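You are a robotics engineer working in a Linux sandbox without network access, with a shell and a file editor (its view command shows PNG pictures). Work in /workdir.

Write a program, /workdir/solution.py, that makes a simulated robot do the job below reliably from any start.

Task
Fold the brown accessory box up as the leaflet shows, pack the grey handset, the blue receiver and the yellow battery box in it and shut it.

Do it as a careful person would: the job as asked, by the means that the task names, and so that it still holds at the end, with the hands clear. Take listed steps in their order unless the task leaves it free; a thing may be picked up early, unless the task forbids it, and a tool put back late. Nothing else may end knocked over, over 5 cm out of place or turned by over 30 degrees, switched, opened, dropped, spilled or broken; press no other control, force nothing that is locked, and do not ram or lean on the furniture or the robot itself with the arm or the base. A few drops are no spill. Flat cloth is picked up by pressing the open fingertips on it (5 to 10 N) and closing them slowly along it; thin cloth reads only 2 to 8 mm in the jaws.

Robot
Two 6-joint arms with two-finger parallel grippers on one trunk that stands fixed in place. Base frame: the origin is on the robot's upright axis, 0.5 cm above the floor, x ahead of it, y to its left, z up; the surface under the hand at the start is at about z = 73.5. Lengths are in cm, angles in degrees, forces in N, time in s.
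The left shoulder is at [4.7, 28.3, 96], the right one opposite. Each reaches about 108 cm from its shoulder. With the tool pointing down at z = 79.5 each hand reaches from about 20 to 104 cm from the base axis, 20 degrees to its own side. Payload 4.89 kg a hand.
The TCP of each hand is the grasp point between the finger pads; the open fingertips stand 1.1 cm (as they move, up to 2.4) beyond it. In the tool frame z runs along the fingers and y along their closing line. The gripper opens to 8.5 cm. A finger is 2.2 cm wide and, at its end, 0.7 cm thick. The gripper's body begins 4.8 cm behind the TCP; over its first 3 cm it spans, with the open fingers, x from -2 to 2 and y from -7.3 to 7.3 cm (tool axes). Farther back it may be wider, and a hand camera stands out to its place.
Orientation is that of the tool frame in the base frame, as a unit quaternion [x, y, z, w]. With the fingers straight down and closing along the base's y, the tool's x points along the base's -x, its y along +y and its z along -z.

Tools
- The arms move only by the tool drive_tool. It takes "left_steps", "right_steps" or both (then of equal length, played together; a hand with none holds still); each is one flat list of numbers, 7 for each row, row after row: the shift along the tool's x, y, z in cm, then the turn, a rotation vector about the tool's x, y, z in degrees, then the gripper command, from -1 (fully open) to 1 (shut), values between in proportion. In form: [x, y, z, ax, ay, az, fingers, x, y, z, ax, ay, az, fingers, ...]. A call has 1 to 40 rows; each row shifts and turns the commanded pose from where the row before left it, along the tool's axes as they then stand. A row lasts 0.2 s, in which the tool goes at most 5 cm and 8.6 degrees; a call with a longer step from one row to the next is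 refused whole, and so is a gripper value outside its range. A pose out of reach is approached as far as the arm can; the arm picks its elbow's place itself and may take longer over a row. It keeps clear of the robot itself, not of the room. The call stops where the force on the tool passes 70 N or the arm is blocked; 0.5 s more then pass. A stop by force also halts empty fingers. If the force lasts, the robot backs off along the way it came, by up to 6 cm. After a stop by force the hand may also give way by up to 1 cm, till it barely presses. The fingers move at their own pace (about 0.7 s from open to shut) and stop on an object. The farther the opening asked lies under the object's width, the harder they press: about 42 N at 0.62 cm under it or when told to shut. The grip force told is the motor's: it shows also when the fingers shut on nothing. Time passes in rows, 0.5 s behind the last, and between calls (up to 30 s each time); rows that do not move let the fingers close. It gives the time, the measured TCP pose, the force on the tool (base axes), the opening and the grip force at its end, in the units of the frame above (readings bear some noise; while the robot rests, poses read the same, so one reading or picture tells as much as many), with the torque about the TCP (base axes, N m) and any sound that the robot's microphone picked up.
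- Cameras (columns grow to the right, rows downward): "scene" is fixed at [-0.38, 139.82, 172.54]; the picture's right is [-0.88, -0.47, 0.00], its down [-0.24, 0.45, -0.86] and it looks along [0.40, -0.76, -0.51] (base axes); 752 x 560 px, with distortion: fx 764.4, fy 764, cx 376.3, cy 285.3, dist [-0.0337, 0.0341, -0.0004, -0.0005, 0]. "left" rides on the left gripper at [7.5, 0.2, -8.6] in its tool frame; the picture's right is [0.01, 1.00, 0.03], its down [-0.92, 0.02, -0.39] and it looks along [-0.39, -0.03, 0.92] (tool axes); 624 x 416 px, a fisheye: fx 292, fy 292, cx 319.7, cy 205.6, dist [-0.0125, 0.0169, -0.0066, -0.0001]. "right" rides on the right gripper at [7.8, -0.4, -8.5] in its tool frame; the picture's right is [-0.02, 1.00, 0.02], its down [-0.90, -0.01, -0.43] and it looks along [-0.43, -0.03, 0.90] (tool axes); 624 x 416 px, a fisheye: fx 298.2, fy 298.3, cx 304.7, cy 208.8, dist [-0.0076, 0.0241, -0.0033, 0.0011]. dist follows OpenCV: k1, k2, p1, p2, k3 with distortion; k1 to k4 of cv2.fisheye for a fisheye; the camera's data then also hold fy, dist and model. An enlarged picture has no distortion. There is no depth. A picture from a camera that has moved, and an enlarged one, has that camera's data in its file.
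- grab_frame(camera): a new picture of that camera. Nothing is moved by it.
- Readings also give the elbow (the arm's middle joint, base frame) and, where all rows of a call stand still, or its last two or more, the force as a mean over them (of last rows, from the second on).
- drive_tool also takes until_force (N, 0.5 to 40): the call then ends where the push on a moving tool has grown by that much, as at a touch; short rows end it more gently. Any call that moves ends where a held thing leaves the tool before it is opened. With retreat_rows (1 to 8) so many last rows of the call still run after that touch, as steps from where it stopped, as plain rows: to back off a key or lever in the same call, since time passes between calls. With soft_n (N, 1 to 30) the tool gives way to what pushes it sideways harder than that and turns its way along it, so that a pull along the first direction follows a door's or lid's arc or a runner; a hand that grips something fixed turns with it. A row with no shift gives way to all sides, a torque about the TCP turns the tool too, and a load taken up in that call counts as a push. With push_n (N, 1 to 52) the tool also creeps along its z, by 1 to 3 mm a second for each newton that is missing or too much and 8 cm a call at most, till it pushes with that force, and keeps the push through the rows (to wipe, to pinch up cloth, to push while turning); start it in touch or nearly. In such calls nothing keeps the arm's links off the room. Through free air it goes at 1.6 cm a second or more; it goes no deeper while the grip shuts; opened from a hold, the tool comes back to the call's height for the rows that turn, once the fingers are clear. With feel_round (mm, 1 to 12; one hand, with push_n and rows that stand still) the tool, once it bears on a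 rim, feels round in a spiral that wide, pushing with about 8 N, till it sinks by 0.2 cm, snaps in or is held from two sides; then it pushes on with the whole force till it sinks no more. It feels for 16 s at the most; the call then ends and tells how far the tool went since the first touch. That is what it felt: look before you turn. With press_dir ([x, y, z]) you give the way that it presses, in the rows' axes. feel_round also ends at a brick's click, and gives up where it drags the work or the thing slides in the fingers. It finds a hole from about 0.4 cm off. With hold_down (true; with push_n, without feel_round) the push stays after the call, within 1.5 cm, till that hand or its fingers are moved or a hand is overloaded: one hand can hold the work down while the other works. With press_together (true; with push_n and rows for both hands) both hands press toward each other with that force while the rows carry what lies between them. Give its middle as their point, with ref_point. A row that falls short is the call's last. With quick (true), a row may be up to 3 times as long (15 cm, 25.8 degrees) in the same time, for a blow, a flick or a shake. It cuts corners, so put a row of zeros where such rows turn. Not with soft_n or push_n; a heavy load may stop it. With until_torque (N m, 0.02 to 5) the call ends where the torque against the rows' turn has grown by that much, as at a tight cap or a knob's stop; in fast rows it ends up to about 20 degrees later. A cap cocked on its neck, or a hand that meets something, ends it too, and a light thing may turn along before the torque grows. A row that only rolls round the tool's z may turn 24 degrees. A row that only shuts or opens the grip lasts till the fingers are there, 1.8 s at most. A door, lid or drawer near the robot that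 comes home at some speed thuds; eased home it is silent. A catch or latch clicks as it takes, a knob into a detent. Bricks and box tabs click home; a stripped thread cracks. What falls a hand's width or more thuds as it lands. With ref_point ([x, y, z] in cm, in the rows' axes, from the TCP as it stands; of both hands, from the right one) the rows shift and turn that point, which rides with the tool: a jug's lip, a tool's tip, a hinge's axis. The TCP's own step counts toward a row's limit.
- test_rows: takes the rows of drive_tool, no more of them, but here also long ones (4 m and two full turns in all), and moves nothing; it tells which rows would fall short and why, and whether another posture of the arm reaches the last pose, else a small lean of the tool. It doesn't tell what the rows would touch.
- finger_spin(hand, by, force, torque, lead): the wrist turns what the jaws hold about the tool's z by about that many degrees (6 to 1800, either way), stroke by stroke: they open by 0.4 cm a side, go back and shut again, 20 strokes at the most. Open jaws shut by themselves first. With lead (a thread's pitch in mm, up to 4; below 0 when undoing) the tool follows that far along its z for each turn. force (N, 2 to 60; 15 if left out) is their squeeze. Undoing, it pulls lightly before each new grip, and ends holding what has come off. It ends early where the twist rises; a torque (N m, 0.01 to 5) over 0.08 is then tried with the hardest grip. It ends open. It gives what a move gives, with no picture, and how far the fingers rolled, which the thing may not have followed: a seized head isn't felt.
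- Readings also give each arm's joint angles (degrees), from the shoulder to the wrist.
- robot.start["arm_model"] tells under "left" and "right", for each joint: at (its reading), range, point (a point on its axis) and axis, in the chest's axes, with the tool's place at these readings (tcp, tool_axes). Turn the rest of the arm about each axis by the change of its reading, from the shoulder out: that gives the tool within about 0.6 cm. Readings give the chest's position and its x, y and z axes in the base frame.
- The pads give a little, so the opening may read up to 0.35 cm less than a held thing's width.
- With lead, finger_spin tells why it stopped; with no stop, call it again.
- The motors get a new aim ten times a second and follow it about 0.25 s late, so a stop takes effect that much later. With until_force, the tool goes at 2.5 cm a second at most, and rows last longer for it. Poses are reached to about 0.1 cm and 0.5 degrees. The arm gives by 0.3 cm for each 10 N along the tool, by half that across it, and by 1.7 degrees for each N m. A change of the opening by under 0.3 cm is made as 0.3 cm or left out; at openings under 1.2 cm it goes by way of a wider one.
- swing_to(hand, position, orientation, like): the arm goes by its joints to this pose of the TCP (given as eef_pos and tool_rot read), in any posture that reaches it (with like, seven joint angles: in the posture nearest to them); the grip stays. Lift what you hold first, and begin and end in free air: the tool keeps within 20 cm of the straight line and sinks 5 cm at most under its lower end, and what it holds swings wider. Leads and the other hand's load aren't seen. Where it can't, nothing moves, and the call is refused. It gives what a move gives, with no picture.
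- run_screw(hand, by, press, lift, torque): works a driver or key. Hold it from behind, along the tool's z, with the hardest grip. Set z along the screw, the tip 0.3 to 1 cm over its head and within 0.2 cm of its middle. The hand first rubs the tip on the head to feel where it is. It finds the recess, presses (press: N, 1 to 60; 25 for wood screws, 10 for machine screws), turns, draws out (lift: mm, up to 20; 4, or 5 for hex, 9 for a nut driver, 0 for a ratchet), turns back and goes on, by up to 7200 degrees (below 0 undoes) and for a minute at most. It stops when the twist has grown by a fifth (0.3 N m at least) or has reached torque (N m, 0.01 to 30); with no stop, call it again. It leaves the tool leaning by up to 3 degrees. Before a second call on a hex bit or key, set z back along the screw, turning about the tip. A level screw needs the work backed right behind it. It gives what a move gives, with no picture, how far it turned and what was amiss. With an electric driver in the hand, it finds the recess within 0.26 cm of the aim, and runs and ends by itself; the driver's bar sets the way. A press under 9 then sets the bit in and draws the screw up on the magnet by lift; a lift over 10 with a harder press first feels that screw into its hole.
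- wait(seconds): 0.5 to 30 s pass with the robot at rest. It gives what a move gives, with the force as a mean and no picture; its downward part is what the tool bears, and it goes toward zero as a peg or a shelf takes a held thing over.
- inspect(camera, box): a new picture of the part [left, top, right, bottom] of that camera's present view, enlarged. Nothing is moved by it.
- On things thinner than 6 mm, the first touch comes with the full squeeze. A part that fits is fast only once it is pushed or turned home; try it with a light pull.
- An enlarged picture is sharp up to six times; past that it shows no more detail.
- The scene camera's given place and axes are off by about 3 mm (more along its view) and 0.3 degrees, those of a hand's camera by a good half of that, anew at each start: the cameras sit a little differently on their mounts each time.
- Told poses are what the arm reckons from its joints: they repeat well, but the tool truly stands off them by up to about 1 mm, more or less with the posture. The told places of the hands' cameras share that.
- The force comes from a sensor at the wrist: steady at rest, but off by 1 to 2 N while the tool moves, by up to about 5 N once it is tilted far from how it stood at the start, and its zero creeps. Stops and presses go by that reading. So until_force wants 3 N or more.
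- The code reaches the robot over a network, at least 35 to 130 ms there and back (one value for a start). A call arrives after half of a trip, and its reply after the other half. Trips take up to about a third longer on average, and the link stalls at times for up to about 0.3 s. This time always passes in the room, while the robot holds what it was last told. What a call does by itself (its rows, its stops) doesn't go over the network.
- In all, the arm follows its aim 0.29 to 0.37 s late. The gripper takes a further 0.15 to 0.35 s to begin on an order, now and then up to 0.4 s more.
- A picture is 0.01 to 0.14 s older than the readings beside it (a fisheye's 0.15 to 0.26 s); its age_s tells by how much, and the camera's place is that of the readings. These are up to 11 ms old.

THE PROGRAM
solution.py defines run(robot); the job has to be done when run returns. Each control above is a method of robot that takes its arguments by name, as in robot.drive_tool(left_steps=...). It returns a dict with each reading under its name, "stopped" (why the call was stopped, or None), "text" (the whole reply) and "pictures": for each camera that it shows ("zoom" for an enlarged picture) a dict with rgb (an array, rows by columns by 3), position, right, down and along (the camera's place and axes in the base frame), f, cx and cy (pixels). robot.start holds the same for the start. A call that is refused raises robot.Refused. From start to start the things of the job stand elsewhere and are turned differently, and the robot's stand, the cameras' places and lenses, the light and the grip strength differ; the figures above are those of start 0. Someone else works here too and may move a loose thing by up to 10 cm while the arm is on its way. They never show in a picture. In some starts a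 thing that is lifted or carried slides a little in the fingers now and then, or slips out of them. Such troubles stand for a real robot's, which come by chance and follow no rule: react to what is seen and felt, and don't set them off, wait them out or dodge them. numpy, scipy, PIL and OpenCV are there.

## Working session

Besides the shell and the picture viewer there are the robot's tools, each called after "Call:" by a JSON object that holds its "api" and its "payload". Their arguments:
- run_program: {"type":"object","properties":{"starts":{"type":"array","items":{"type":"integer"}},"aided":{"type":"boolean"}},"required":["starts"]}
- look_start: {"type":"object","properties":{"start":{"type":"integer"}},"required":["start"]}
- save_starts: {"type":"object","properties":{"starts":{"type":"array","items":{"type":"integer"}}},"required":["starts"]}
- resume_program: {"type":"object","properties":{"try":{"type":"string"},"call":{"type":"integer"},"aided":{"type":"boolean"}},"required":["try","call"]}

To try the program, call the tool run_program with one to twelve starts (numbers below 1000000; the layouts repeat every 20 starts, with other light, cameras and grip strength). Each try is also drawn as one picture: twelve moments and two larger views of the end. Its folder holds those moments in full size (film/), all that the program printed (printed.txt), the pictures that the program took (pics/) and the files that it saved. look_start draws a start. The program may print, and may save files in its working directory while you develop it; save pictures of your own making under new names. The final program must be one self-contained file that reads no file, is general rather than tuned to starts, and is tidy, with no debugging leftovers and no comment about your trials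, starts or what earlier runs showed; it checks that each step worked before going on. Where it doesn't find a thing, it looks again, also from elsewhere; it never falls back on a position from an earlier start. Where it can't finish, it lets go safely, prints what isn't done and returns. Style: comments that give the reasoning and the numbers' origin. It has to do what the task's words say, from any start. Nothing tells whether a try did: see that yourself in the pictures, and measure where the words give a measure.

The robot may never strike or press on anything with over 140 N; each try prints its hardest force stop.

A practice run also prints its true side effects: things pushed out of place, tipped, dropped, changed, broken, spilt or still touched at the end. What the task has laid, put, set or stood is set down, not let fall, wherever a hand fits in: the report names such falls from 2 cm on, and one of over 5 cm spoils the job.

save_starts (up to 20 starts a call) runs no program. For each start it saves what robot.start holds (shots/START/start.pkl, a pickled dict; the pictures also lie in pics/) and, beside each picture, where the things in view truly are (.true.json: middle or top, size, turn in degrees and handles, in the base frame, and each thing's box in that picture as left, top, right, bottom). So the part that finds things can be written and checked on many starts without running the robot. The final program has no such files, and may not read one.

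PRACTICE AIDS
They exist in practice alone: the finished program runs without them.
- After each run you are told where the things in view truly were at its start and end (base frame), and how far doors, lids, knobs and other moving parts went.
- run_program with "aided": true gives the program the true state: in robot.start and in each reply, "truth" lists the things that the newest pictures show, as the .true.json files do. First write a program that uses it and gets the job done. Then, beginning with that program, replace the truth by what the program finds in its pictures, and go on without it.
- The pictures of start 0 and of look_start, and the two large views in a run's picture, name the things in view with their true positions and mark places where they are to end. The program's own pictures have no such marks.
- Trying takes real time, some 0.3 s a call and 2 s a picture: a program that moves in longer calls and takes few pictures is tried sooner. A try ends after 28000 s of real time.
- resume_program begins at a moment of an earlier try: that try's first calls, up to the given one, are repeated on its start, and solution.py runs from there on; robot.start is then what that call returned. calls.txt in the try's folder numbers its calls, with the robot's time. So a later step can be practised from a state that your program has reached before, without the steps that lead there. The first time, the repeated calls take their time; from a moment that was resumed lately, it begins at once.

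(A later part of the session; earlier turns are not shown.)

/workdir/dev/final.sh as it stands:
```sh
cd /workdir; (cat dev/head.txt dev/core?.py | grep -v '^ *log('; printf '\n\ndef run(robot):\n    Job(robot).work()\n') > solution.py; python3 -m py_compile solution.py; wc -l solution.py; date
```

```bash
cd /workdir && sh dev/final.sh && sed -n '/def roll_front/,/def fold_lid_edges/p' solution.py; python3 -m pyflakes solution.py 2>&1 | head; grep -nE "open\(|log\(|truth" solution.py
```

```text
1486 solution.py
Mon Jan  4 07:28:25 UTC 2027
    def roll_front(self, _names):
        """Stand the front wall up, roll its inner half over the ears and press the tabs home."""
        arms, hand = self.arms, self.front
        hinge = vec(0, -LID_Y - TOP, CARD / 2)
        panel = hand, hinge, -Y, INNER

        def lead(y, z, lean, width=4.4):
            return self.box.pose((-4.5, y, z), leaning(-Y, lean), -X, width, finger=Y)

        def shovel(y, z):
            return self.box.pose((-4.5, y, z), leaning(-Y, 48), -X, 8.5, finger=-Y)

        raised = self.folds.get("front", 0) >= 20
        self.hold(self.back, 2.5, 34, hand, shovel(-18.5, 6) if raised else self.peel_start(*panel))
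        if not raised:
            self.peel(*panel, angle=82)
            arms.go(hand, self.peel_pose(hand, hinge - Y + Z * (INNER + 1.5), -Y), shovel(-18.5, 6))
        # The leaning hand's lower pad feels its way under the raised end and shovels the strip upright.
        # It sticks to the card, so it must not near the crease at the floor: the inner half would give instead.
        arms.go(hand, shovel(-18, 0.85))
        arms.tare(hand)
        for radius in (7.2, 6.2, 5.8, 5.4, 5, 4.6, 4.2, 3.8):
            arms.go(hand, shovel(-END_Y - radius, 0.85), step=1.5)
            if norm(arms.force(hand)) > 3.5:
                break
        if not (raised or 3.8 < radius < 7.2):
            raise Trouble("the front wall's edge would not come up")
        arc = [shovel(-END_Y - radius * cosd(a), (radius + 0.6) * sind(a)) for a in range(20, 96, 15)]
        arms.go(hand, *arc)
        arms.go(hand, *arc[-2:1:-1], shovel(-20, 3.5))
        # From behind, one finger leads the inner half over and down while the other comes to back
        # the outer half, till the jaws pinch the double wall, 0.95 cm thick, upright.
        clicks = arms.clicks
        for stage in ((-15.5, 5.4, 54), (-8.5, 5.9, 54), (-7.0, 6.7, 55), (-5.9, 6.3, 54), (-5.2, 5.4, 42),
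                      (-4.8, 4.3, 34), (-5.0, 3.0, 19, 3.6), (-5.9, 2.2, 9, 2.5), (-6.8, 1.9, 0, 1.55), (-7.53, 1.5, 0, 0.6)):
            arms.go(hand, lead(*stage))
            arms.await_fingers([hand])
        top = self.hold_pose(self.back, vec(6, -7.7, 4.0))
        self.travel({self.back: top + Z * 1.5})
        if not 0.75 < arms.at(hand).width < 1.7:
            raise Trouble("the front wall is not folded flat between the jaws")
        arms.tare(self.back)
        # Each of the two tabs clicks 0.1 cm before it is right down; with the pads' give, the hand
        # has to sink 0.15 cm more. The pinching hand sinks along with the wall. Past 57 N, another
        # step would trip the arm's 70 N stop.
        caught_at = -np.inf
        for force in (10, 20, 30, 42, 52, 62, 72):
            pinch = lead(-7.53, 1.5 - force / 70, 0, 0.6)
            arms.move({self.back: [top + arms.give(self.back, -force * Z)], hand: [pinch]}, step=0.6)
            height = arms.at(self.back).p[2]
            if arms.clicks >= clicks + 2:
                caught_at = max(caught_at, height)
            if height < caught_at - 0.15 or norm(arms.force(self.back)) > 57:
                break
        arms.go(self.back, top + Z * 3)
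        arms.go(hand, arms.aim[hand].opened(3), arms.aim[hand].opened(3) + Z * 5)
        if arms.clicks < clicks + 2:
            raise Trouble("the front wall's tabs did not click home")

    def fold_lid_edges(self, names):
python3.13: No module named pyflakes
392:        self.colour = np.log(cv2.GaussianBlur(picture["rgb"].astype(np.float32), (0, 0), 0.9) + 4)
```

Call:
{"api": "run_program", "payload": {"starts": [84,85,86,87,88,89,90,91,92,93,94,95]}}

```text
start 84: the program ran to its end; ended at 568 s after 337 calls; force stops 0; side effects: none; picture: runs/059_start84/film.png
truly, at the start (base frame, cm): brown accessory box middle [74.5, 9.1, 74.0], turned -1.0 degrees; grey handset middle [68.2, -25.8, 74.8], turned -11.0 degrees; brown accessory box inside top [74.5, 9.3, 74.2], turned -1.0 degrees; blue receiver middle [62.7, -39.6, 75.1], turned -161.0 degrees; yellow battery box middle [84.4, 48.9, 74.7], turned 133.0 degrees; brown accessory box left lid wing middle [65.1, 29.5, 74.0], turned to 0.0 degrees (shut 90.0, open 0.0); brown accessory box left back ear middle [64.0, 19.5, 74.0], turned to 0.0 degrees (shut 90.0, open 0.0); brown accessory box lid middle [74.9, 29.1, 74.0], turned to 0.0 degrees (shut 90.0, open 0.0); brown accessory box back wall middle [74.7, 19.4, 74.0], turned to -0.0 degrees (shut 90.0, open 0.0); brown accessory box lid flap middle [75.1, 38.3, 74.0], turned to 0.0 degrees (shut 90.0, open 0.0); brown accessory box left side middle [63.8, 9.4, 74.0], turned to 0.0 degrees (shut 90.0, open 0.0); brown accessory box left front ear middle [63.6, -1.0, 74.0], turned to -0.0 degrees (shut 90.0, open 0.0); brown accessory box right lid wing middle [84.6, 29.1, 74.0], turned to 0.0 degrees (shut 90.0,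 open 0.0); brown accessory box inner wall middle [74.2, -5.8, 74.0], turned to 0.0 degrees (shut 90.0, open 0.0); brown accessory box right back ear middle [85.4, 19.1, 74.0], turned to 0.0 degrees (shut 90.0, open 0.0); brown accessory box wall top middle [74.2, -3.5, 74.0], turned to 0.0 degrees (shut 90.0, open 0.0)
truly, at the end (base frame, cm): blue receiver middle [65.6, -6.9, 75.4], turned -92.0 degrees; brown accessory box wall top middle [67.4, -12.0, 78.1], turned to 91.6 degrees (shut 90.0, open 0.0); brown accessory box front wall middle [67.4, -12.4, 76.1], turned to 89.3 degrees (shut 90.0, open 0.0); brown accessory box lid flap middle [67.4, -11.2, 77.0], turned to 87.5 degrees (shut 90.0, open 0.0); brown accessory box left side middle [59.0, -3.9, 76.1], turned to 89.5 degrees (shut 90.0, open 0.0); brown accessory box left lid wing middle [59.5, -3.5, 76.9], turned to 89.7 degrees (shut 90.0, open 0.0); brown accessory box lid middle [67.7, -3.5, 78.4], turned to 91.3 degrees (shut 90.0, open 0.0); brown accessory box back wall middle [67.9, 4.1, 76.1], turned to 86.7 degrees (shut 90.0, open 0.0); brown accessory box right side middle [76.3, -4.5, 76.1], turned to 89.4 degrees (shut 90.0, open 0.0)
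truly, parts that move: brown accessory box left lid wing turns from 90 (shut) to 0 (open) degrees: 0 at the start, 0 to 155.2 on the way, 89.7 at the end; brown accessory box left back ear turns from 90 (shut) to 0 (open) degrees: 0 at the start, -56.3 to 149.9 on the way, 89.3 at the end; brown accessory box lid turns from 90 (shut) to 0 (open) degrees: 0 at the start, -0.1 to 91.3 on the way, 91.3 at the end; brown accessory box back wall turns from 90 (shut) to 0 (open) degrees: -0 at the start, -0.2 to 90.6 on the way, 86.7 at the end; brown accessory box lid flap turns from 90 (shut) to 0 (open) degrees: 0 at the start, 0 to 108.5 on the way, 87.5 at the end; brown accessory box left side turns from 90 (shut) to 0 (open) degrees: 0 at the start, 0 to 153.9 on the way, 89.5 at the end; brown accessory box left front ear turns from 90 (shut) to 0 (open) degrees: -0 at the start, -56.3 to 150 on the way, 89.5 at the end; brown accessory box right lid wing turns from 90 (shut) to 0 (open) degrees: 0 at the start, 0 to 156.6 on the way, 91 at the end
Looking again: something holds the hand back
The box is folded, packed and shut.

start 85: the program ran to its end; ended at 504 s after 317 calls; force stops 0; side effects: none; picture: runs/059_start85/film.png
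truly, at the start (base frame, cm): brown accessory box middle [68.5, -6.6, 73.8], turned 12.0 degrees; grey handset middle [54.4, -29.7, 74.6], turned -61.0 degrees; brown accessory box inside top [68.5, -6.4, 73.9], turned 12.0 degrees; blue receiver middle [71.3, -33.7, 74.9], turned -89.0 degrees; yellow battery box middle [65.6, 28.3, 74.4], turned 49.0 degrees; brown accessory box left lid wing middle [54.8, 11.2, 73.8], turned to 0.0 degrees (shut 90.0, open 0.0); brown accessory box lid middle [64.4, 12.9, 73.8], turned to 0.0 degrees (shut 90.0, open 0.0); brown accessory box left back ear middle [56.0, 1.1, 73.8], turned to 0.0 degrees (shut 90.0, open 0.0); brown accessory box back wall middle [66.4, 3.4, 73.8], turned to -0.0 degrees (shut 90.0, open 0.0); brown accessory box lid flap middle [62.5, 22.0, 73.8], turned to 0.0 degrees (shut 90.0, open 0.0); brown accessory box left front ear middle [60.2, -19.0, 73.8], turned to -0.0 degrees (shut 90.0, open 0.0); brown accessory box right lid wing middle [73.9, 15.2, 73.8], turned to 0.0 degrees (shut 90.0, open 0.0); brown accessory box right back ear middle [76.9, 5.6, 73.8], turned to 0.0 degrees (shut 90.0, open 0.0); brown accessory box inner wall middle [71.6, -21.2, 73.8], turned to 0.0 degrees (shut 90.0, open 0.0); brown accessory box left side middle [58.0, -8.8, 73.8], turned to 0.0 degrees (shut 90.0, open 0.0); brown accessory box wall top middle [71.1, -18.9, 73.8], turned to 0.0 degrees (shut 90.0, open 0.0)
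truly, at the end (base frame, cm): brown accessory box middle [62.1, -10.5, 73.8], turned -1.0 degrees; brown accessory box wall top middle [61.9, -18.3, 77.9], turned to 92.2 degrees (shut 90.0, open 0.0); brown accessory box front wall middle [61.9, -18.7, 75.9], turned to 89.3 degrees (shut 90.0, open 0.0); brown accessory box lid flap middle [61.9, -17.5, 76.7], turned to 87.3 degrees (shut 90.0, open 0.0); brown accessory box inner wall middle [61.9, -18.0, 75.8], turned to 86.9 degrees (shut 90.0, open 0.0); brown accessory box left lid wing middle [53.9, -9.9, 76.6], turned to 90.3 degrees (shut 90.0, open 0.0); brown accessory box lid middle [62.1, -9.8, 78.1], turned to 91.6 degrees (shut 90.0, open 0.0); brown accessory box left side middle [53.4, -10.3, 75.9], turned to 89.6 degrees (shut 90.0, open 0.0); brown accessory box right side middle [70.7, -10.7, 75.9], turned to 89.8 degrees (shut 90.0, open 0.0); brown accessory box left back ear middle [55.9, -2.5, 75.8], turned to 89.3 degrees (shut 90.0, open 0.0); brown accessory box back wall middle [62.3, -2.2, 75.9], turned to 86.7 degrees (shut 90.0, open 0.0); box leaflet middle [91.0, 22.4, 86.9], turned -75.0 degrees
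truly, parts that move: brown accessory box left lid wing turns from 90 (shut) to 0 (open) degrees: 0 at the start, 0 to 159.7 on the way, 90.3 at the end; brown accessory box lid turns from 90 (shut) to 0 (open) degrees: 0 at the start, -0.2 to 91.6 on the way, 91.6 at the end; brown accessory box left back ear turns from 90 (shut) to 0 (open) degrees: 0 at the start, -63.8 to 150.5 on the way, 89.3 at the end; brown accessory box back wall turns from 90 (shut) to 0 (open) degrees: -0 at the start, -0.2 to 90.6 on the way, 86.7 at the end; brown accessory box lid flap turns from 90 (shut) to 0 (open) degrees: 0 at the start, 0 to 103.8 on the way, 87.3 at the end; brown accessory box left front ear turns from 90 (shut) to 0 (open) degrees: -0 at the start, -63.8 to 148.2 on the way, 89.5 at the end; brown accessory box right lid wing turns from 90 (shut) to 0 (open) degrees: 0 at the start, 0 to 157.7 on the way, 91.5 at the end; brown accessory box right back ear turns from 90 (shut) to 0 (open) degrees: 0 at the start, -71.5 to 149.2 on the way, 89.3 at the end
The box is folded, packed and shut.

start 86: the program ran to its end; ended at 537 s after 318 calls; force stops 0; side effects: none; picture: runs/059_start86/film.png
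truly, at the start (base frame, cm): brown accessory box middle [71.5, 4.2, 73.8], turned 42.0 degrees; grey handset middle [96.8, -19.0, 74.6], turned 47.0 degrees; brown accessory box inside top [71.4, 4.3, 73.9], turned 42.0 degrees; blue receiver middle [82.5, -24.3, 74.9], turned -151.0 degrees; yellow battery box middle [88.6, 51.3, 74.4], turned -45.0 degrees; brown accessory box lid flap middle [51.9, 25.8, 73.8], turned to 0.0 degrees (shut 90.0, open 0.0); brown accessory box right lid wing middle [65.1, 25.7, 73.8], turned to 0.0 degrees (shut 90.0, open 0.0); brown accessory box lid middle [58.1, 18.9, 73.8], turned to -0.0 degrees (shut 90.0, open 0.0); brown accessory box left lid wing middle [50.7, 12.6, 73.8], turned to 0.0 degrees (shut 90.0, open 0.0); brown accessory box back wall middle [64.6, 11.8, 73.8], turned to -0.0 degrees (shut 90.0, open 0.0); brown accessory box right back ear middle [72.6, 18.9, 73.8], turned to 0.0 degrees (shut 90.0, open 0.0); brown accessory box left front ear middle [70.6, -10.7, 73.8], turned to 0.0 degrees (shut 90.0, open 0.0); brown accessory box left back ear middle [56.8, 4.5, 73.8], turned to 0.0 degrees (shut 90.0, open 0.0); brown accessory box left side middle [63.6, -3.0, 73.8], turned to 0.0 degrees (shut 90.0, open 0.0); brown accessory box right side middle [79.4, 11.4, 73.8], turned to 0.0 degrees (shut 90.0, open 0.0); brown accessory box inner wall middle [81.6, -6.9, 73.8], turned to 0.0 degrees (shut 90.0, open 0.0)
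truly, at the end (base frame, cm): brown accessory box middle [70.5, -7.2, 73.8], turned 0.0 degrees; blue receiver middle [68.5, -9.9, 75.2], turned -90.0 degrees; brown accessory box wall top middle [70.5, -15.0, 77.9], turned to 92.5 degrees (shut 90.0, open 0.0); brown accessory box front wall middle [70.5, -15.4, 75.9], turned to 89.3 degrees (shut 90.0, open 0.0); brown accessory box lid flap middle [70.5, -14.2, 76.9], turned to 87.7 degrees (shut 90.0, open 0.0); brown accessory box left lid wing middle [62.2, -6.8, 76.7], turned to 89.5 degrees (shut 90.0, open 0.0); brown accessory box left side middle [61.8, -7.3, 75.9], turned to 89.7 degrees (shut 90.0, open 0.0); brown accessory box lid middle [70.4, -6.5, 78.2], turned to 90.9 degrees (shut 90.0, open 0.0); brown accessory box right side middle [79.1, -7.1, 75.9], turned to 89.3 degrees (shut 90.0, open 0.0); brown accessory box back wall middle [70.4, 1.1, 75.9], turned to 86.7 degrees (shut 90.0, open 0.0)
truly, parts that move: brown accessory box lid flap turns from 90 (shut) to 0 (open) degrees: 0 at the start, 0 to 105 on the way, 87.7 at the end; brown accessory box right lid wing turns from 90 (shut) to 0 (open) degrees: 0 at the start, 0 to 157.1 on the way, 91.4 at the end; brown accessory box lid turns from 90 (shut) to 0 (open) degrees: -0 at the start, -0.1 to 90.9 on the way, 90.9 at the end; brown accessory box left lid wing turns from 90 (shut) to 0 (open) degrees: 0 at the start, 0 to 155.1 on the way, 89.5 at the end; brown accessory box back wall turns from 90 (shut) to 0 (open) degrees: -0 at the start, -0.2 to 90.6 on the way, 86.7 at the end; brown accessory box right back ear turns from 90 (shut) to 0 (open) degrees: 0 at the start, -68.3 to 146.6 on the way, 89.2 at the end; brown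 accessory box left front ear turns from 90 (shut) to 0 (open) degrees: 0 at the start, -55 to 152.7 on the way, 89.5 at the end; brown accessory box left back ear turns from 90 (shut) to 0 (open) degrees: 0 at the start, -54.9 to 152.6 on the way, 89.3 at the end
The box is folded, packed and shut.

start 87: the program ran to its end; ended at 574 s after 337 calls; force stops 0; side effects: none; picture: runs/059_start87/film.png
truly, at the start (base frame, cm): brown accessory box middle [62.6, -20.8, 73.9], turned 14.0 degrees; grey handset middle [57.7, -43.0, 74.7], turned -86.0 degrees; brown accessory box inside top [62.5, -20.7, 74.1], turned 14.0 degrees; blue receiver middle [87.2, -25.8, 75.0], turned -148.0 degrees; yellow battery box middle [64.5, 13.3, 74.6], turned 109.0 degrees; brown accessory box lid flap middle [55.3, 7.4, 73.9], turned to 0.0 degrees (shut 90.0, open 0.0); brown accessory box lid middle [57.6, -1.5, 73.9], turned to 0.0 degrees (shut 90.0, open 0.0); brown accessory box left lid wing middle [48.1, -3.7, 73.9], turned to 0.0 degrees (shut 90.0, open 0.0); brown accessory box right lid wing middle [67.0, 1.2, 73.9], turned to 0.0 degrees (shut 90.0, open 0.0); brown accessory box back wall middle [60.0, -10.9, 73.9], turned to -0.0 degrees (shut 90.0, open 0.0); brown accessory box left back ear middle [49.7, -13.7, 73.9], turned to 0.0 degrees (shut 90.0, open 0.0); brown accessory box right back ear middle [70.4, -8.3, 73.9], turned to 0.0 degrees (shut 90.0, open 0.0); brown accessory box left front ear middle [54.8, -33.6, 73.9], turned to -0.0 degrees (shut 90.0, open 0.0); brown accessory box left side middle [52.2, -23.5, 73.9], turned to 0.0 degrees (shut 90.0, open 0.0); brown accessory box inner wall middle [66.3,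 -35.3, 73.9], turned to 0.0 degrees (shut 90.0, open 0.0); brown accessory box wall top middle [65.7, -33.0, 73.9], turned to 0.0 degrees (shut 90.0, open 0.0)
truly, at the end (base frame, cm): brown accessory box middle [62.8, -4.3, 73.9], turned 1.0 degrees; brown accessory box wall top middle [63.0, -12.1, 78.1], turned to 88.8 degrees (shut 90.0, open 0.0); brown accessory box front wall middle [63.0, -12.5, 76.0], turned to 89.2 degrees (shut 90.0, open 0.0); brown accessory box lid flap middle [62.9, -11.3, 77.0], turned to 87.6 degrees (shut 90.0, open 0.0); brown accessory box left lid wing middle [54.6, -4.0, 76.8], turned to 90.0 degrees (shut 90.0, open 0.0); brown accessory box left side middle [54.2, -4.4, 76.0], turned to 89.1 degrees (shut 90.0, open 0.0); brown accessory box lid middle [62.8, -3.5, 78.3], turned to 91.2 degrees (shut 90.0, open 0.0); brown accessory box back wall middle [62.7, 4.0, 76.0], turned to 86.7 degrees (shut 90.0, open 0.0); brown accessory box right side middle [71.5, -4.2, 76.0], turned to 89.2 degrees (shut 90.0, open 0.0)
truly, parts that move: brown accessory box lid flap turns from 90 (shut) to 0 (open) degrees: 0 at the start, 0 to 109.2 on the way, 87.6 at the end; brown accessory box lid turns from 90 (shut) to 0 (open) degrees: 0 at the start, -0.8 to 91.2 on the way, 91.2 at the end; brown accessory box left lid wing turns from 90 (shut) to 0 (open) degrees: 0 at the start, 0 to 157.2 on the way, 90 at the end; brown accessory box right lid wing turns from 90 (shut) to 0 (open) degrees: 0 at the start, 0 to 157.9 on the way, 91.6 at the end; brown accessory box back wall turns from 90 (shut) to 0 (open) degrees: -0 at the start, -0.2 to 90.6 on the way, 86.7 at the end; brown accessory box left back ear turns from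 90 (shut) to 0 (open) degrees: 0 at the start, -68.3 to 148.8 on the way, 89.2 at the end; brown accessory box right back ear turns from 90 (shut) to 0 (open) degrees: 0 at the start, -70.5 to 149 on the way, 89.2 at the end; brown accessory box left front ear turns from 90 (shut) to 0 (open) degrees: -0 at the start, -68.4 to 150.4 on the way, 89.5 at the end
Looking again: the fingers met something on the way round the handset
The box is folded, packed and shut.

start 88: the program ran to its end; ended at 512 s after 317 calls; force stops 0; side effects: none; picture: runs/059_start88/film.png
truly, at the start (base frame, cm): brown accessory box middle [61.8, -9.2, 73.7], turned -31.0 degrees; grey handset middle [66.3, -32.6, 74.5], turned 74.0 degrees; brown accessory box inside top [61.9, -9.1, 73.9], turned -31.0 degrees; blue receiver middle [54.2, -45.8, 74.8], turned 23.0 degrees; yellow battery box middle [59.8, 17.8, 74.4], turned 133.0 degrees; brown accessory box left lid wing middle [63.7, 13.1, 73.7], turned to 0.0 degrees (shut 90.0, open 0.0); brown accessory box left back ear middle [57.8, 5.0, 73.7], turned to 0.0 degrees (shut 90.0, open 0.0); brown accessory box left side middle [52.6, -3.7, 73.7], turned to 0.0 degrees (shut 90.0, open 0.0); brown accessory box right front ear middle [65.7, -23.6, 73.7], turned to -0.0 degrees (shut 90.0, open 0.0); brown accessory box lid middle [72.0, 7.9, 73.7], turned to 0.0 degrees (shut 90.0, open 0.0); brown accessory box back wall middle [67.0, -0.4, 73.7], turned to -0.0 degrees (shut 90.0, open 0.0); brown accessory box lid flap middle [76.7, 15.9, 73.7], turned to 0.0 degrees (shut 90.0, open 0.0); brown accessory box inner wall middle [54.1, -22.1, 73.7], turned to 0.0 degrees (shut 90.0, open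 0.0); brown accessory box wall top middle [55.3, -20.1, 73.7], turned to 0.0 degrees (shut 90.0, open 0.0); brown accessory box front wall middle [56.6, -18.0, 73.7], turned to -0.0 degrees (shut 90.0, open 0.0); brown accessory box left front ear middle [47.3, -12.7, 73.7], turned to -0.0 degrees (shut 90.0, open 0.0)
truly, at the end (base frame, cm): brown accessory box middle [63.1, -2.2, 73.7], turned 1.0 degrees; blue receiver middle [61.2, -4.7, 75.1], turned 92.0 degrees; brown accessory box wall top middle [63.3, -10.0, 77.8], turned to 92.6 degrees (shut 90.0, open 0.0); brown accessory box front wall middle [63.3, -10.4, 75.8], turned to 89.3 degrees (shut 90.0, open 0.0); brown accessory box lid flap middle [63.3, -9.2, 76.6], turned to 87.1 degrees (shut 90.0, open 0.0); brown accessory box back wall middle [63.0, 6.1, 75.8], turned to 86.8 degrees (shut 90.0, open 0.0); brown accessory box left side middle [54.5, -2.4, 75.8], turned to 89.7 degrees (shut 90.0, open 0.0); brown accessory box left lid wing middle [54.9, -1.9, 76.5], turned to 89.9 degrees (shut 90.0, open 0.0); brown accessory box lid middle [63.1, -1.4, 78.0], turned to 91.9 degrees (shut 90.0, open 0.0); brown accessory box right side middle [71.8, -2.0, 75.8], turned to 89.4 degrees (shut 90.0, open 0.0)
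truly, parts that move: brown accessory box left lid wing turns from 90 (shut) to 0 (open) degrees: 0 at the start, 0 to 156 on the way, 89.9 at the end; brown accessory box left back ear turns from 90 (shut) to 0 (open) degrees: 0 at the start, -55.6 to 151.5 on the way, 89.3 at the end; brown accessory box left side turns from 90 (shut) to 0 (open) degrees: 0 at the start, 0 to 153.8 on the way, 89.7 at the end; brown accessory box right front ear turns from 90 (shut) to 0 (open) degrees: -0 at the start, -71.8 to 145.8 on the way, 89.5 at the end; brown accessory box lid turns from 90 (shut) to 0 (open) degrees: 0 at the start, -0.8 to 91.9 on the way, 91.9 at the end; brown accessory box back wall turns from 90 (shut) to 0 (open) degrees: -0 at the start, -0.1 to 90.6 on the way, 86.8 at the end; brown accessory box lid flap turns from 90 (shut) to 0 (open) degrees: 0 at the start, 0 to 107 on the way, 87.1 at the end; brown accessory box inner wall turns from 90 (shut) to 0 (open) degrees: 0 at the start, 0 to 123.8 on the way, 86.4 at the end
The box is folded, packed and shut.

start 89: the program ran to its end; ended at 534 s after 334 calls; force stops 0; side effects: none; picture: runs/059_start89/film.png
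truly, at the start (base frame, cm): brown accessory box middle [70.5, -13.0, 74.0], turned 123.0 degrees; grey handset middle [75.7, -40.9, 74.8], turned 17.0 degrees; brown accessory box inside top [70.4, -13.1, 74.1], turned 123.0 degrees; blue receiver middle [59.2, -40.1, 75.1], turned 90.0 degrees; yellow battery box middle [66.9, 7.8, 74.6], turned -5.0 degrees; brown accessory box left lid wing middle [59.0, -32.2, 74.0], turned to 0.0 degrees (shut 90.0, open 0.0); brown accessory box lid flap middle [46.1, -29.0, 74.0], turned to 0.0 degrees (shut 90.0, open 0.0); brown accessory box lid middle [53.9, -23.9, 74.0], turned to 0.0 degrees (shut 90.0, open 0.0); brown accessory box left back ear middle [67.9, -27.5, 74.0], turned to 0.0 degrees (shut 90.0, open 0.0); brown accessory box back wall middle [62.0, -18.6, 74.0], turned to -0.0 degrees (shut 90.0, open 0.0); brown accessory box right lid wing middle [48.3, -15.9, 74.0], turned to 0.0 degrees (shut 90.0, open 0.0); brown accessory box left side middle [76.4, -21.9, 74.0], turned to 0.0 degrees (shut 90.0, open 0.0); brown accessory box right back ear middle [56.2, -9.6, 74.0], turned to 0.0 degrees (shut 90.0, open 0.0); brown accessory box right side middle [64.7, -4.0, 74.0], turned to 0.0 degrees (shut 90.0, open 0.0); brown accessory box right front ear middle [73.4, 1.7, 74.0], turned to -0.0 degrees (shut 90.0, open 0.0); brown accessory box left front ear middle [85.1, -16.2, 74.0], turned to -0.0 degrees (shut 90.0, open 0.0)
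truly, at the end (base frame, cm): brown accessory box inside top [63.9, 4.8, 74.1], turned 178.0 degrees; brown accessory box wall top middle [64.1, 12.8, 78.1], turned to 92.1 degrees (shut 90.0, open 0.0); brown accessory box front wall middle [64.1, 13.2, 76.1], turned to 89.3 degrees (shut 90.0, open 0.0); brown accessory box lid flap middle [64.1, 12.0, 77.0], turned to 87.6 degrees (shut 90.0, open 0.0); brown accessory box inner wall middle [64.1, 12.4, 76.1], turned to 86.9 degrees (shut 90.0, open 0.0); brown accessory box right lid wing middle [55.6, 4.8, 76.8], turned to 89.6 degrees (shut 90.0, open 0.0); brown accessory box right side middle [55.2, 5.2, 76.1], turned to 89.6 degrees (shut 90.0, open 0.0); brown accessory box lid middle [63.8, 4.2, 78.4], turned to 91.2 degrees (shut 90.0, open 0.0); brown accessory box back wall middle [63.6, -3.3, 76.1], turned to 86.7 degrees (shut 90.0, open 0.0); brown accessory box left side middle [72.5, 4.7, 76.1], turned to 89.3 degrees (shut 90.0, open 0.0)
truly, parts that move: brown accessory box left lid wing turns from 90 (shut) to 0 (open) degrees: 0 at the start, 0 to 157.1 on the way, 91.5 at the end; brown accessory box lid flap turns from 90 (shut) to 0 (open) degrees: 0 at the start, 0 to 108.7 on the way, 87.6 at the end; brown accessory box lid turns from 90 (shut) to 0 (open) degrees: 0 at the start, -0.1 to 91.2 on the way, 91.2 at the end; brown accessory box left back ear turns from 90 (shut) to 0 (open) degrees: 0 at the start, -69.5 to 146.1 on the way, 89.2 at the end; brown accessory box back wall turns from 90 (shut) to 0 (open) degrees: -0 at the start, -0.2 to 90.6 on the way, 86.7 at the end; brown accessory box right lid wing turns from 90 (shut) to 0 (open) degrees: 0 at the start, 0 to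 155.5 on the way, 89.6 at the end; brown accessory box left side turns from 90 (shut) to 0 (open) degrees: 0 at the start, 0 to 157.8 on the way, 89.3 at the end; brown accessory box right back ear turns from 90 (shut) to 0 (open) degrees: 0 at the start, -68.5 to 153.5 on the way, 89.3 at the end
The box is folded, packed and shut.

start 90: the program ran to its end; ended at 513 s after 332 calls; force stops 0; side effects: none; picture: runs/059_start90/film.png
truly, at the start (base frame, cm): brown accessory box middle [58.3, 6.8, 74.0], turned -1.0 degrees; grey handset middle [80.9, -5.7, 74.8], turned -132.0 degrees; brown accessory box inside top [58.3, 6.9, 74.1], turned -1.0 degrees; blue receiver middle [68.0, -32.4, 75.1], turned 96.0 degrees; yellow battery box middle [55.0, 44.6, 74.6], turned -158.0 degrees; brown accessory box left lid wing middle [49.0, 27.2, 74.0], turned to 0.0 degrees (shut 90.0, open 0.0); brown accessory box lid flap middle [59.0, 35.9, 74.0], turned to 0.0 degrees (shut 90.0, open 0.0); brown accessory box lid middle [58.7, 26.7, 74.0], turned to 0.0 degrees (shut 90.0, open 0.0); brown accessory box left back ear middle [47.8, 17.2, 74.0], turned to 0.0 degrees (shut 90.0, open 0.0); brown accessory box back wall middle [58.5, 17.0, 74.0], turned to -0.0 degrees (shut 90.0, open 0.0); brown accessory box right lid wing middle [68.5, 26.7, 74.0], turned to 0.0 degrees (shut 90.0, open 0.0); brown accessory box inner wall middle [57.9, -8.2, 74.0], turned to 0.0 degrees (shut 90.0, open 0.0); brown accessory box wall top middle [58.0, -5.9, 74.0], turned to 0.0 degrees (shut 90.0, open 0.0); brown accessory box front wall middle [58.0, -3.5, 74.0], turned to -0.0 degrees (shut 90.0, open 0.0); brown accessory box right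 back ear middle [69.2, 16.7, 74.0], turned to 0.0 degrees (shut 90.0, open 0.0); brown accessory box right front ear middle [68.7, -3.9, 74.0], turned to -0.0 degrees (shut 90.0, open 0.0)
truly, at the end (base frame, cm): brown accessory box middle [62.1, -4.5, 74.0], turned 9.0 degrees; blue receiver middle [60.7, -7.3, 75.4], turned 99.0 degrees; brown accessory box wall top middle [63.3, -12.3, 78.1], turned to 92.4 degrees (shut 90.0, open 0.0); brown accessory box front wall middle [63.4, -12.6, 76.0], turned to 89.3 degrees (shut 90.0, open 0.0); brown accessory box lid flap middle [63.2, -11.5, 77.1], turned to 87.7 degrees (shut 90.0, open 0.0); box leaflet middle [84.1, 26.1, 87.1], turned -80.0 degrees; brown accessory box left lid wing middle [53.9, -5.4, 76.8], turned to 89.7 degrees (shut 90.0, open 0.0); brown accessory box left side middle [53.5, -5.9, 76.0], turned to 89.6 degrees (shut 90.0, open 0.0); brown accessory box lid middle [62.0, -3.8, 78.4], turned to 91.0 degrees (shut 90.0, open 0.0); brown accessory box back wall middle [60.8, 3.6, 76.0], turned to 86.7 degrees (shut 90.0, open 0.0); brown accessory box right side middle [70.6, -3.2, 76.0], turned to 89.4 degrees (shut 90.0, open 0.0)
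truly, parts that move: brown accessory box left lid wing turns from 90 (shut) to 0 (open) degrees: 0 at the start, 0 to 156.3 on the way, 89.7 at the end; brown accessory box lid flap turns from 90 (shut) to 0 (open) degrees: 0 at the start, 0 to 106.9 on the way, 87.7 at the end; brown accessory box lid turns from 90 (shut) to 0 (open) degrees: 0 at the start, -0.1 to 91 on the way, 91 at the end; brown accessory box left back ear turns from 90 (shut) to 0 (open) degrees: 0 at the start, -61.9 to 150.9 on the way, 89.3 at the end; brown accessory box back wall turns from 90 (shut) to 0 (open) degrees: -0 at the start, -0.4 to 90.6 on the way, 86.7 at the end; brown accessory box right lid wing turns from 90 (shut) to 0 (open) degrees: 0 at the start, 0 to 157.7 on the way, 91.5 at the end; brown accessory box inner wall turns from 90 (shut) to 0 (open) degrees: 0 at the start, 0 to 126.2 on the way, 86.6 at the end; brown accessory box wall top turns from 90 (shut) to 0 (open) degrees: 0 at the start, 0 to 94.4 on the way, 92.4 at the end
The box is folded, packed and shut.

start 91: the program ran to its end; ended at 509 s after 320 calls; force stops 0; side effects: none; picture: runs/059_start91/film.png
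truly, at the start (base frame, cm): brown accessory box middle [74.9, -4.0, 73.6], turned 38.0 degrees; grey handset middle [88.5, -30.9, 74.4], turned 170.0 degrees; brown accessory box inside top [74.8, -3.9, 73.7], turned 38.0 degrees; blue receiver middle [74.0, -36.2, 74.7], turned -60.0 degrees; yellow battery box middle [67.4, 44.6, 74.2], turned -16.0 degrees; brown accessory box lid flap middle [56.9, 18.9, 73.6], turned to 0.0 degrees (shut 90.0, open 0.0); brown accessory box lid middle [62.6, 11.6, 73.6], turned to 0.0 degrees (shut 90.0, open 0.0); brown accessory box left lid wing middle [54.8, 5.8, 73.6], turned to 0.0 degrees (shut 90.0, open 0.0); brown accessory box right lid wing middle [70.1, 17.9, 73.6], turned to 0.0 degrees (shut 90.0, open 0.0); brown accessory box back wall middle [68.6, 4.0, 73.6], turned to -0.0 degrees (shut 90.0, open 0.0); brown accessory box left back ear middle [60.3, -2.6, 73.6], turned to 0.0 degrees (shut 90.0, open 0.0); brown accessory box right back ear middle [77.1, 10.6, 73.6], turned to 0.0 degrees (shut 90.0, open 0.0); brown accessory box left front ear middle [72.9, -18.8, 73.6], turned to -0.0 degrees (shut 90.0, open 0.0); brown accessory box left side middle [66.5, -10.6, 73.6], turned to 0.0 degrees (shut 90.0, open 0.0); brown accessory box right side middle [83.4, 2.6, 73.6], turned to 0.0 degrees (shut 90.0, open 0.0); brown accessory box front wall middle [81.2, -12.1, 73.6], turned to -0.0 degrees (shut 90.0, open 0.0)
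truly, at the end (base frame, cm): blue receiver middle [67.0, -7.1, 75.0], turned -89.0 degrees; brown accessory box wall top middle [68.9, -12.3, 77.7], turned to 92.7 degrees (shut 90.0, open 0.0); brown accessory box front wall middle [68.9, -12.6, 75.6], turned to 89.3 degrees (shut 90.0, open 0.0); brown accessory box lid flap middle [68.9, -11.5, 76.6], turned to 87.5 degrees (shut 90.0, open 0.0); brown accessory box left side middle [60.1, -4.6, 75.6], turned to 89.7 degrees (shut 90.0, open 0.0); brown accessory box left lid wing middle [60.6, -4.2, 76.4], turned to 89.6 degrees (shut 90.0, open 0.0); brown accessory box lid middle [68.8, -3.7, 77.9], turned to 91.3 degrees (shut 90.0, open 0.0); brown accessory box back wall middle [68.7, 3.8, 75.6], turned to 86.7 degrees (shut 90.0, open 0.0); brown accessory box right side middle [77.5, -4.3, 75.6], turned to 89.6 degrees (shut 90.0, open 0.0)
truly, parts that move: brown accessory box lid flap turns from 90 (shut) to 0 (open) degrees: 0 at the start, 0 to 110.6 on the way, 87.5 at the end; brown accessory box lid turns from 90 (shut) to 0 (open) degrees: 0 at the start, -0.8 to 91.3 on the way, 91.3 at the end; brown accessory box left lid wing turns from 90 (shut) to 0 (open) degrees: 0 at the start, 0 to 155.1 on the way, 89.6 at the end; brown accessory box right lid wing turns from 90 (shut) to 0 (open) degrees: 0 at the start, 0 to 158.5 on the way, 91.6 at the end; brown accessory box back wall turns from 90 (shut) to 0 (open) degrees: -0 at the start, -0.2 to 90.6 on the way, 86.7 at the end; brown accessory box left back ear turns from 90 (shut) to 0 (open) degrees: 0 at the start, -48.2 to 150.6 on the way, 89.3 at the end; brown accessory box right back ear turns from 90 (shut) to 0 (open) degrees: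 0 at the start, -69.9 to 147.9 on the way, 89.3 at the end; brown accessory box left front ear turns from 90 (shut) to 0 (open) degrees: -0 at the start, -48.2 to 150.3 on the way, 89.5 at the end
The box is folded, packed and shut.

start 92: the program ran to its end; ended at 540 s after 340 calls; force stops 0; side effects: none; picture: runs/059_start92/film.png
truly, at the start (base frame, cm): brown accessory box middle [63.9, -12.1, 74.8], turned 42.0 degrees; grey handset middle [63.0, -44.4, 75.6], turned -102.0 degrees; brown accessory box inside top [63.8, -12.0, 75.0], turned 42.0 degrees; blue receiver middle [89.2, -25.9, 75.9], turned -77.0 degrees; yellow battery box middle [71.5, 18.0, 75.5], turned -45.0 degrees; brown accessory box right lid wing middle [57.7, 9.4, 74.8], turned to 0.0 degrees (shut 90.0, open 0.0); brown accessory box lid middle [50.6, 2.7, 74.8], turned to -0.0 degrees (shut 90.0, open 0.0); brown accessory box lid flap middle [44.4, 9.6, 74.8], turned to 0.0 degrees (shut 90.0, open 0.0); brown accessory box right back ear middle [65.1, 2.6, 74.8], turned to 0.0 degrees (shut 90.0, open 0.0); brown accessory box back wall middle [57.1, -4.5, 74.8], turned to -0.0 degrees (shut 90.0, open 0.0); brown accessory box left front ear middle [62.9, -27.0, 74.8], turned to 0.0 degrees (shut 90.0, open 0.0); brown accessory box left lid wing middle [43.2, -3.6, 74.8], turned to 0.0 degrees (shut 90.0, open 0.0); brown accessory box inner wall middle [73.9, -23.3, 74.8], turned to 0.0 degrees (shut 90.0, open 0.0); brown accessory box wall top middle [72.4, -21.5, 74.8], turned to -0.0 degrees (shut 90.0, open 0.0); brown accessory box left back ear middle [49.2, -11.7, 74.8], turned to 0.0 degrees (shut 90.0, open 0.0); brown accessory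 box right side middle [71.9, -5.0, 74.8], turned to 0.0 degrees (shut 90.0, open 0.0)
truly, at the end (base frame, cm): brown accessory box middle [63.3, -4.2, 74.8], turned 1.0 degrees; brown accessory box inside top [63.3, -4.0, 75.0], turned 1.0 degrees; brown accessory box wall top middle [63.4, -12.0, 79.0], turned to 88.2 degrees (shut 90.0, open 0.0); brown accessory box front wall middle [63.4, -12.4, 76.9], turned to 89.2 degrees (shut 90.0, open 0.0); brown accessory box lid flap middle [63.4, -11.2, 77.8], turned to 87.4 degrees (shut 90.0, open 0.0); brown accessory box left lid wing middle [55.1, -3.9, 77.6], turned to 89.7 degrees (shut 90.0, open 0.0); brown accessory box left side middle [54.6, -4.3, 76.9], turned to 89.0 degrees (shut 90.0, open 0.0); brown accessory box lid middle [63.3, -3.5, 79.2], turned to 91.4 degrees (shut 90.0, open 0.0); brown accessory box back wall middle [63.1, 4.1, 76.9], turned to 86.7 degrees (shut 90.0, open 0.0); brown accessory box right side middle [72.0, -4.0, 76.9], turned to 89.1 degrees (shut 90.0, open 0.0)
truly, parts that move: brown accessory box right lid wing turns from 90 (shut) to 0 (open) degrees: 0 at the start, 0 to 157.4 on the way, 91.5 at the end; brown accessory box lid turns from 90 (shut) to 0 (open) degrees: -0 at the start, -0.7 to 91.4 on the way, 91.4 at the end; brown accessory box lid flap turns from 90 (shut) to 0 (open) degrees: 0 at the start, 0 to 108.2 on the way, 87.4 at the end; brown accessory box right back ear turns from 90 (shut) to 0 (open) degrees: 0 at the start, -70.8 to 147.6 on the way, 89.2 at the end; brown accessory box back wall turns from 90 (shut) to 0 (open) degrees: -0 at the start, -0.1 to 90.6 on the way, 86.7 at the end; brown accessory box left front ear turns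 from 90 (shut) to 0 (open) degrees: 0 at the start, -67.3 to 150.5 on the way, 89.5 at the end; brown accessory box left lid wing turns from 90 (shut) to 0 (open) degrees: 0 at the start, 0 to 157.2 on the way, 89.7 at the end; brown accessory box inner wall turns from 90 (shut) to 0 (open) degrees: 0 at the start, 0 to 128.5 on the way, 90.8 at the end
The box is folded, packed and shut.

start 93: the program ran to its end; ended at 521 s after 320 calls; force stops 0; side effects: none; picture: runs/059_start93/film.png
truly, at the start (base frame, cm): brown accessory box middle [70.6, -20.1, 73.9], turned 25.0 degrees; grey handset middle [55.4, -53.2, 74.7], turned 79.0 degrees; brown accessory box inside top [70.5, -19.9, 74.1], turned 25.0 degrees; blue receiver middle [57.9, -35.3, 75.0], turned 81.0 degrees; yellow battery box middle [83.4, 27.9, 74.6], turned 37.0 degrees; brown accessory box lid flap middle [58.1, 6.3, 73.9], turned to 0.0 degrees (shut 90.0, open 0.0); brown accessory box right lid wing middle [70.7, 2.3, 73.9], turned to 0.0 degrees (shut 90.0, open 0.0); brown accessory box lid middle [62.0, -2.1, 73.9], turned to -0.0 degrees (shut 90.0, open 0.0); brown accessory box left lid wing middle [53.1, -6.0, 73.9], turned to 0.0 degrees (shut 90.0, open 0.0); brown accessory box right back ear middle [75.9, -6.3, 73.9], turned to 0.0 degrees (shut 90.0, open 0.0); brown accessory box back wall middle [66.2, -10.8, 73.9], turned to -0.0 degrees (shut 90.0, open 0.0); brown accessory box left back ear middle [56.6, -15.5, 73.9], turned to 0.0 degrees (shut 90.0, open 0.0); brown accessory box left front ear middle [65.3, -34.1, 73.9], turned to -0.0 degrees (shut 90.0, open 0.0); brown accessory box left side middle [60.9, -24.7, 73.9], turned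 to 0.0 degrees (shut 90.0, open 0.0); brown accessory box right side middle [80.2, -15.5, 73.9], turned to 0.0 degrees (shut 90.0, open 0.0); brown accessory box inner wall middle [77.0, -33.6, 73.9], turned to 0.0 degrees (shut 90.0, open 0.0)
truly, at the end (base frame, cm): brown accessory box inside top [67.2, -10.1, 74.1], turned -2.0 degrees; blue receiver middle [65.0, -12.7, 75.3], turned 89.0 degrees; brown accessory box wall top middle [67.0, -18.1, 78.0], turned to 92.5 degrees (shut 90.0, open 0.0); brown accessory box front wall middle [67.0, -18.4, 76.0], turned to 89.3 degrees (shut 90.0, open 0.0); brown accessory box lid flap middle [67.0, -17.2, 77.1], turned to 87.8 degrees (shut 90.0, open 0.0); brown accessory box inner wall middle [67.0, -17.7, 76.0], turned to 86.5 degrees (shut 90.0, open 0.0); brown accessory box left lid wing middle [59.0, -9.6, 76.8], turned to 89.5 degrees (shut 90.0, open 0.0); brown accessory box left side middle [58.6, -10.0, 76.0], turned to 89.6 degrees (shut 90.0, open 0.0); brown accessory box lid middle [67.3, -9.5, 78.4], turned to 90.7 degrees (shut 90.0, open 0.0); brown accessory box right side middle [75.9, -10.5, 76.0], turned to 89.4 degrees (shut 90.0, open 0.0); brown accessory box back wall middle [67.5, -1.9, 76.0], turned to 86.7 degrees (shut 90.0, open 0.0)
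truly, parts that move: brown accessory box lid flap turns from 90 (shut) to 0 (open) degrees: 0 at the start, 0 to 110.9 on the way, 87.8 at the end; brown accessory box right lid wing turns from 90 (shut) to 0 (open) degrees: 0 at the start, 0 to 161.4 on the way, 94.2 at the end; brown accessory box lid turns from 90 (shut) to 0 (open) degrees: -0 at the start, -0.1 to 90.7 on the way, 90.7 at the end; brown accessory box left lid wing turns from 90 (shut) to 0 (open) degrees: 0 at the start, 0 to 155.3 on the way, 89.5 at the end; brown accessory box right back ear turns from 90 (shut) to 0 (open) degrees: 0 at the start, -69.7 to 148.4 on the way, 89.3 at the end; brown accessory box back wall turns from 90 (shut) to 0 (open) degrees: -0 at the start, -0.2 to 90.6 on the way, 86.7 at the end; brown accessory box left back ear turns from 90 (shut) to 0 (open) degrees: 0 at the start, -48.7 to 152 on the way, 89.3 at the end; brown accessory box left front ear turns from 90 (shut) to 0 (open) degrees: -0 at the start, -48.8 to 151.1 on the way, 89.5 at the end
The box is folded, packed and shut.

start 94: the program ran to its end; ended at 546 s after 339 calls; force stops 0; side effects: none; picture: runs/059_start94/film.png
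truly, at the start (base frame, cm): brown accessory box middle [68.6, -1.7, 75.1], turned 134.0 degrees; grey handset middle [58.7, -36.9, 75.9], turned -159.0 degrees; brown accessory box inside top [68.5, -1.8, 75.3], turned 134.0 degrees; blue receiver middle [80.2, -28.6, 76.2], turned -85.0 degrees; yellow battery box middle [62.5, 19.6, 75.8], turned 108.0 degrees; brown accessory box right front ear middle [68.7, 13.2, 75.1], turned to -0.0 degrees (shut 90.0, open 0.0); brown accessory box right side middle [61.2, 6.1, 75.1], turned to 0.0 degrees (shut 90.0, open 0.0); brown accessory box front wall middle [76.0, 5.4, 75.1], turned to -0.0 degrees (shut 90.0, open 0.0); brown accessory box wall top middle [77.7, 7.1, 75.1], turned to 0.0 degrees (shut 90.0, open 0.0); brown accessory box inner wall middle [79.4, 8.7, 75.1], turned to 0.0 degrees (shut 90.0, open 0.0); brown accessory box right back ear middle [53.9, -1.0, 75.1], turned to 0.0 degrees (shut 90.0, open 0.0); brown accessory box left lid wing middle [60.7, -22.7, 75.1], turned to 0.0 degrees (shut 90.0, open 0.0); brown accessory box back wall middle [61.2, -8.7, 75.1], turned to -0.0 degrees (shut 90.0, open 0.0); brown accessory box lid flap middle [47.5, -21.8, 75.1], turned to 0.0 degrees (shut 90.0, open 0.0); brown accessory box left front ear middle [83.5, -2.2, 75.1], turned to -0.0 degrees (shut 90.0, open 0.0); brown accessory box left back ear middle [68.6, -16.4, 75.1], turned to 0.0 degrees (shut 90.0, open 0.0)
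truly, at the end (base frame, cm): brown accessory box inside top [62.5, 8.6, 75.3], turned 178.0 degrees; brown accessory box wall top middle [62.7, 16.6, 79.2], turned to 92.8 degrees (shut 90.0, open 0.0); brown accessory box front wall middle [62.7, 16.9, 77.2], turned to 89.3 degrees (shut 90.0, open 0.0); brown accessory box lid flap middle [62.7, 15.8, 77.9], turned to 87.0 degrees (shut 90.0, open 0.0); brown accessory box inner wall middle [62.7, 16.2, 77.2], turned to 86.2 degrees (shut 90.0, open 0.0); brown accessory box right lid wing middle [54.3, 8.5, 77.8], turned to 89.9 degrees (shut 90.0, open 0.0); brown accessory box right side middle [53.8, 9.0, 77.2], turned to 89.7 degrees (shut 90.0, open 0.0); brown accessory box lid middle [62.5, 8.0, 79.4], turned to 92.0 degrees (shut 90.0, open 0.0); brown accessory box left side middle [71.2, 8.5, 77.2], turned to 89.8 degrees (shut 90.0, open 0.0); brown accessory box back wall middle [62.3, 0.5, 77.2], turned to 86.8 degrees (shut 90.0, open 0.0)
truly, parts that move: brown accessory box right front ear turns from 90 (shut) to 0 (open) degrees: -0 at the start, -70.6 to 150.7 on the way, 89.5 at the end; brown accessory box right side turns from 90 (shut) to 0 (open) degrees: 0 at the start, 0 to 158.2 on the way, 89.7 at the end; brown accessory box front wall turns from 90 (shut) to 0 (open) degrees: -0 at the start, -0 to 90.7 on the way, 89.3 at the end; brown accessory box wall top turns from 90 (shut) to 0 (open) degrees: 0 at the start, 0 to 94.8 on the way, 92.8 at the end; brown accessory box inner wall turns from 90 (shut) to 0 (open) degrees: 0 at the start, 0 to 129.6 on the way, 86.2 at the end; brown accessory box right back ear turns from 90 (shut) to 0 (open) degrees: 0 at the start, -70.6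 to 151.4 on the way, 89.3 at the end; brown accessory box left lid wing turns from 90 (shut) to 0 (open) degrees: 0 at the start, 0 to 160.4 on the way, 93.4 at the end; brown accessory box back wall turns from 90 (shut) to 0 (open) degrees: -0 at the start, -0.2 to 90.6 on the way, 86.8 at the end
The box is folded, packed and shut.

start 95: the program ran to its end; ended at 518 s after 318 calls; force stops 0; side effects: none; picture: runs/059_start95/film.png
truly, at the start (base frame, cm): brown accessory box middle [64.4, -8.4, 73.7], turned 4.0 degrees; grey handset middle [55.3, -39.9, 74.5], turned 17.0 degrees; brown accessory box inside top [64.4, -8.3, 73.8], turned 4.0 degrees; blue receiver middle [69.9, -45.7, 74.8], turned 2.0 degrees; yellow battery box middle [64.0, 39.9, 74.3], turned 138.0 degrees; brown accessory box lid flap middle [62.5, 20.7, 73.7], turned to 0.0 degrees (shut 90.0, open 0.0); brown accessory box left lid wing middle [53.3, 11.1, 73.7], turned to 0.0 degrees (shut 90.0, open 0.0); brown accessory box lid middle [63.1, 11.5, 73.7], turned to 0.0 degrees (shut 90.0, open 0.0); brown accessory box left front ear middle [54.4, -19.5, 73.7], turned to -0.0 degrees (shut 90.0, open 0.0); brown accessory box inner wall middle [65.4, -23.4, 73.7], turned to 0.0 degrees (shut 90.0, open 0.0); brown accessory box right lid wing middle [72.8, 12.4, 73.7], turned to 0.0 degrees (shut 90.0, open 0.0); brown accessory box back wall middle [63.7, 1.8, 73.7], turned to -0.0 degrees (shut 90.0, open 0.0); brown accessory box left back ear middle [53.1, 1.0, 73.7], turned to 0.0 degrees (shut 90.0, open 0.0); brown accessory box wall top middle [65.2, -21.0, 73.7], turned to 0.0 degrees (shut 90.0, open 0.0); brown accessory box front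 wall middle [65.0, -18.6, 73.7], turned to -0.0 degrees (shut 90.0, open 0.0); brown accessory box right back ear middle [74.4, 2.4, 73.7], turned to 0.0 degrees (shut 90.0, open 0.0)
truly, at the end (base frame, cm): brown accessory box middle [62.9, -4.2, 73.7], turned 1.0 degrees; brown accessory box inside top [62.9, -4.0, 73.8], turned 1.0 degrees; brown accessory box wall top middle [63.0, -12.0, 77.8], turned to 92.7 degrees (shut 90.0, open 0.0); brown accessory box front wall middle [63.0, -12.3, 75.8], turned to 89.3 degrees (shut 90.0, open 0.0); brown accessory box lid flap middle [63.0, -11.2, 76.8], turned to 87.7 degrees (shut 90.0, open 0.0); brown accessory box inner wall middle [63.0, -11.6, 75.7], turned to 86.3 degrees (shut 90.0, open 0.0); brown accessory box left lid wing middle [54.7, -3.9, 76.6], turned to 89.3 degrees (shut 90.0, open 0.0); brown accessory box left side middle [54.2, -4.3, 75.8], turned to 89.7 degrees (shut 90.0, open 0.0); brown accessory box lid middle [62.9, -3.4, 78.1], turned to 91.0 degrees (shut 90.0, open 0.0); brown accessory box back wall middle [62.8, 4.1, 75.8], turned to 86.7 degrees (shut 90.0, open 0.0); brown accessory box right side middle [71.6, -4.0, 75.8], turned to 89.5 degrees (shut 90.0, open 0.0)
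truly, parts that move: brown accessory box lid flap turns from 90 (shut) to 0 (open) degrees: 0 at the start, 0 to 106.8 on the way, 87.7 at the end; brown accessory box left lid wing turns from 90 (shut) to 0 (open) degrees: 0 at the start, 0 to 155 on the way, 89.3 at the end; brown accessory box lid turns from 90 (shut) to 0 (open) degrees: 0 at the start, -0.8 to 91 on the way, 91 at the end; brown accessory box left front ear turns from 90 (shut) to 0 (open) degrees: -0 at the start, -68.5 to 150.5 on the way, 89.5 at the end; brown accessory box inner wall turns from 90 (shut) to 0 (open) degrees: 0 at the start, 0 to 125.8 on the way, 86.3 at the end; brown accessory box right lid wing turns from 90 (shut) to 0 (open) degrees: 0 at the start, 0 to 157.3 on the way, 91.6 at the end; brown accessory box back wall turns from 90 (shut) to 0 (open) degrees: -0 at the start, -0.2 to 90.6 on the way, 86.7 at the end; brown accessory box left back ear turns from 90 (shut) to 0 (open) degrees: 0 at the start, -68.5 to 152.5 on the way, 89.3 at the end
The box is folded, packed and shut.
```

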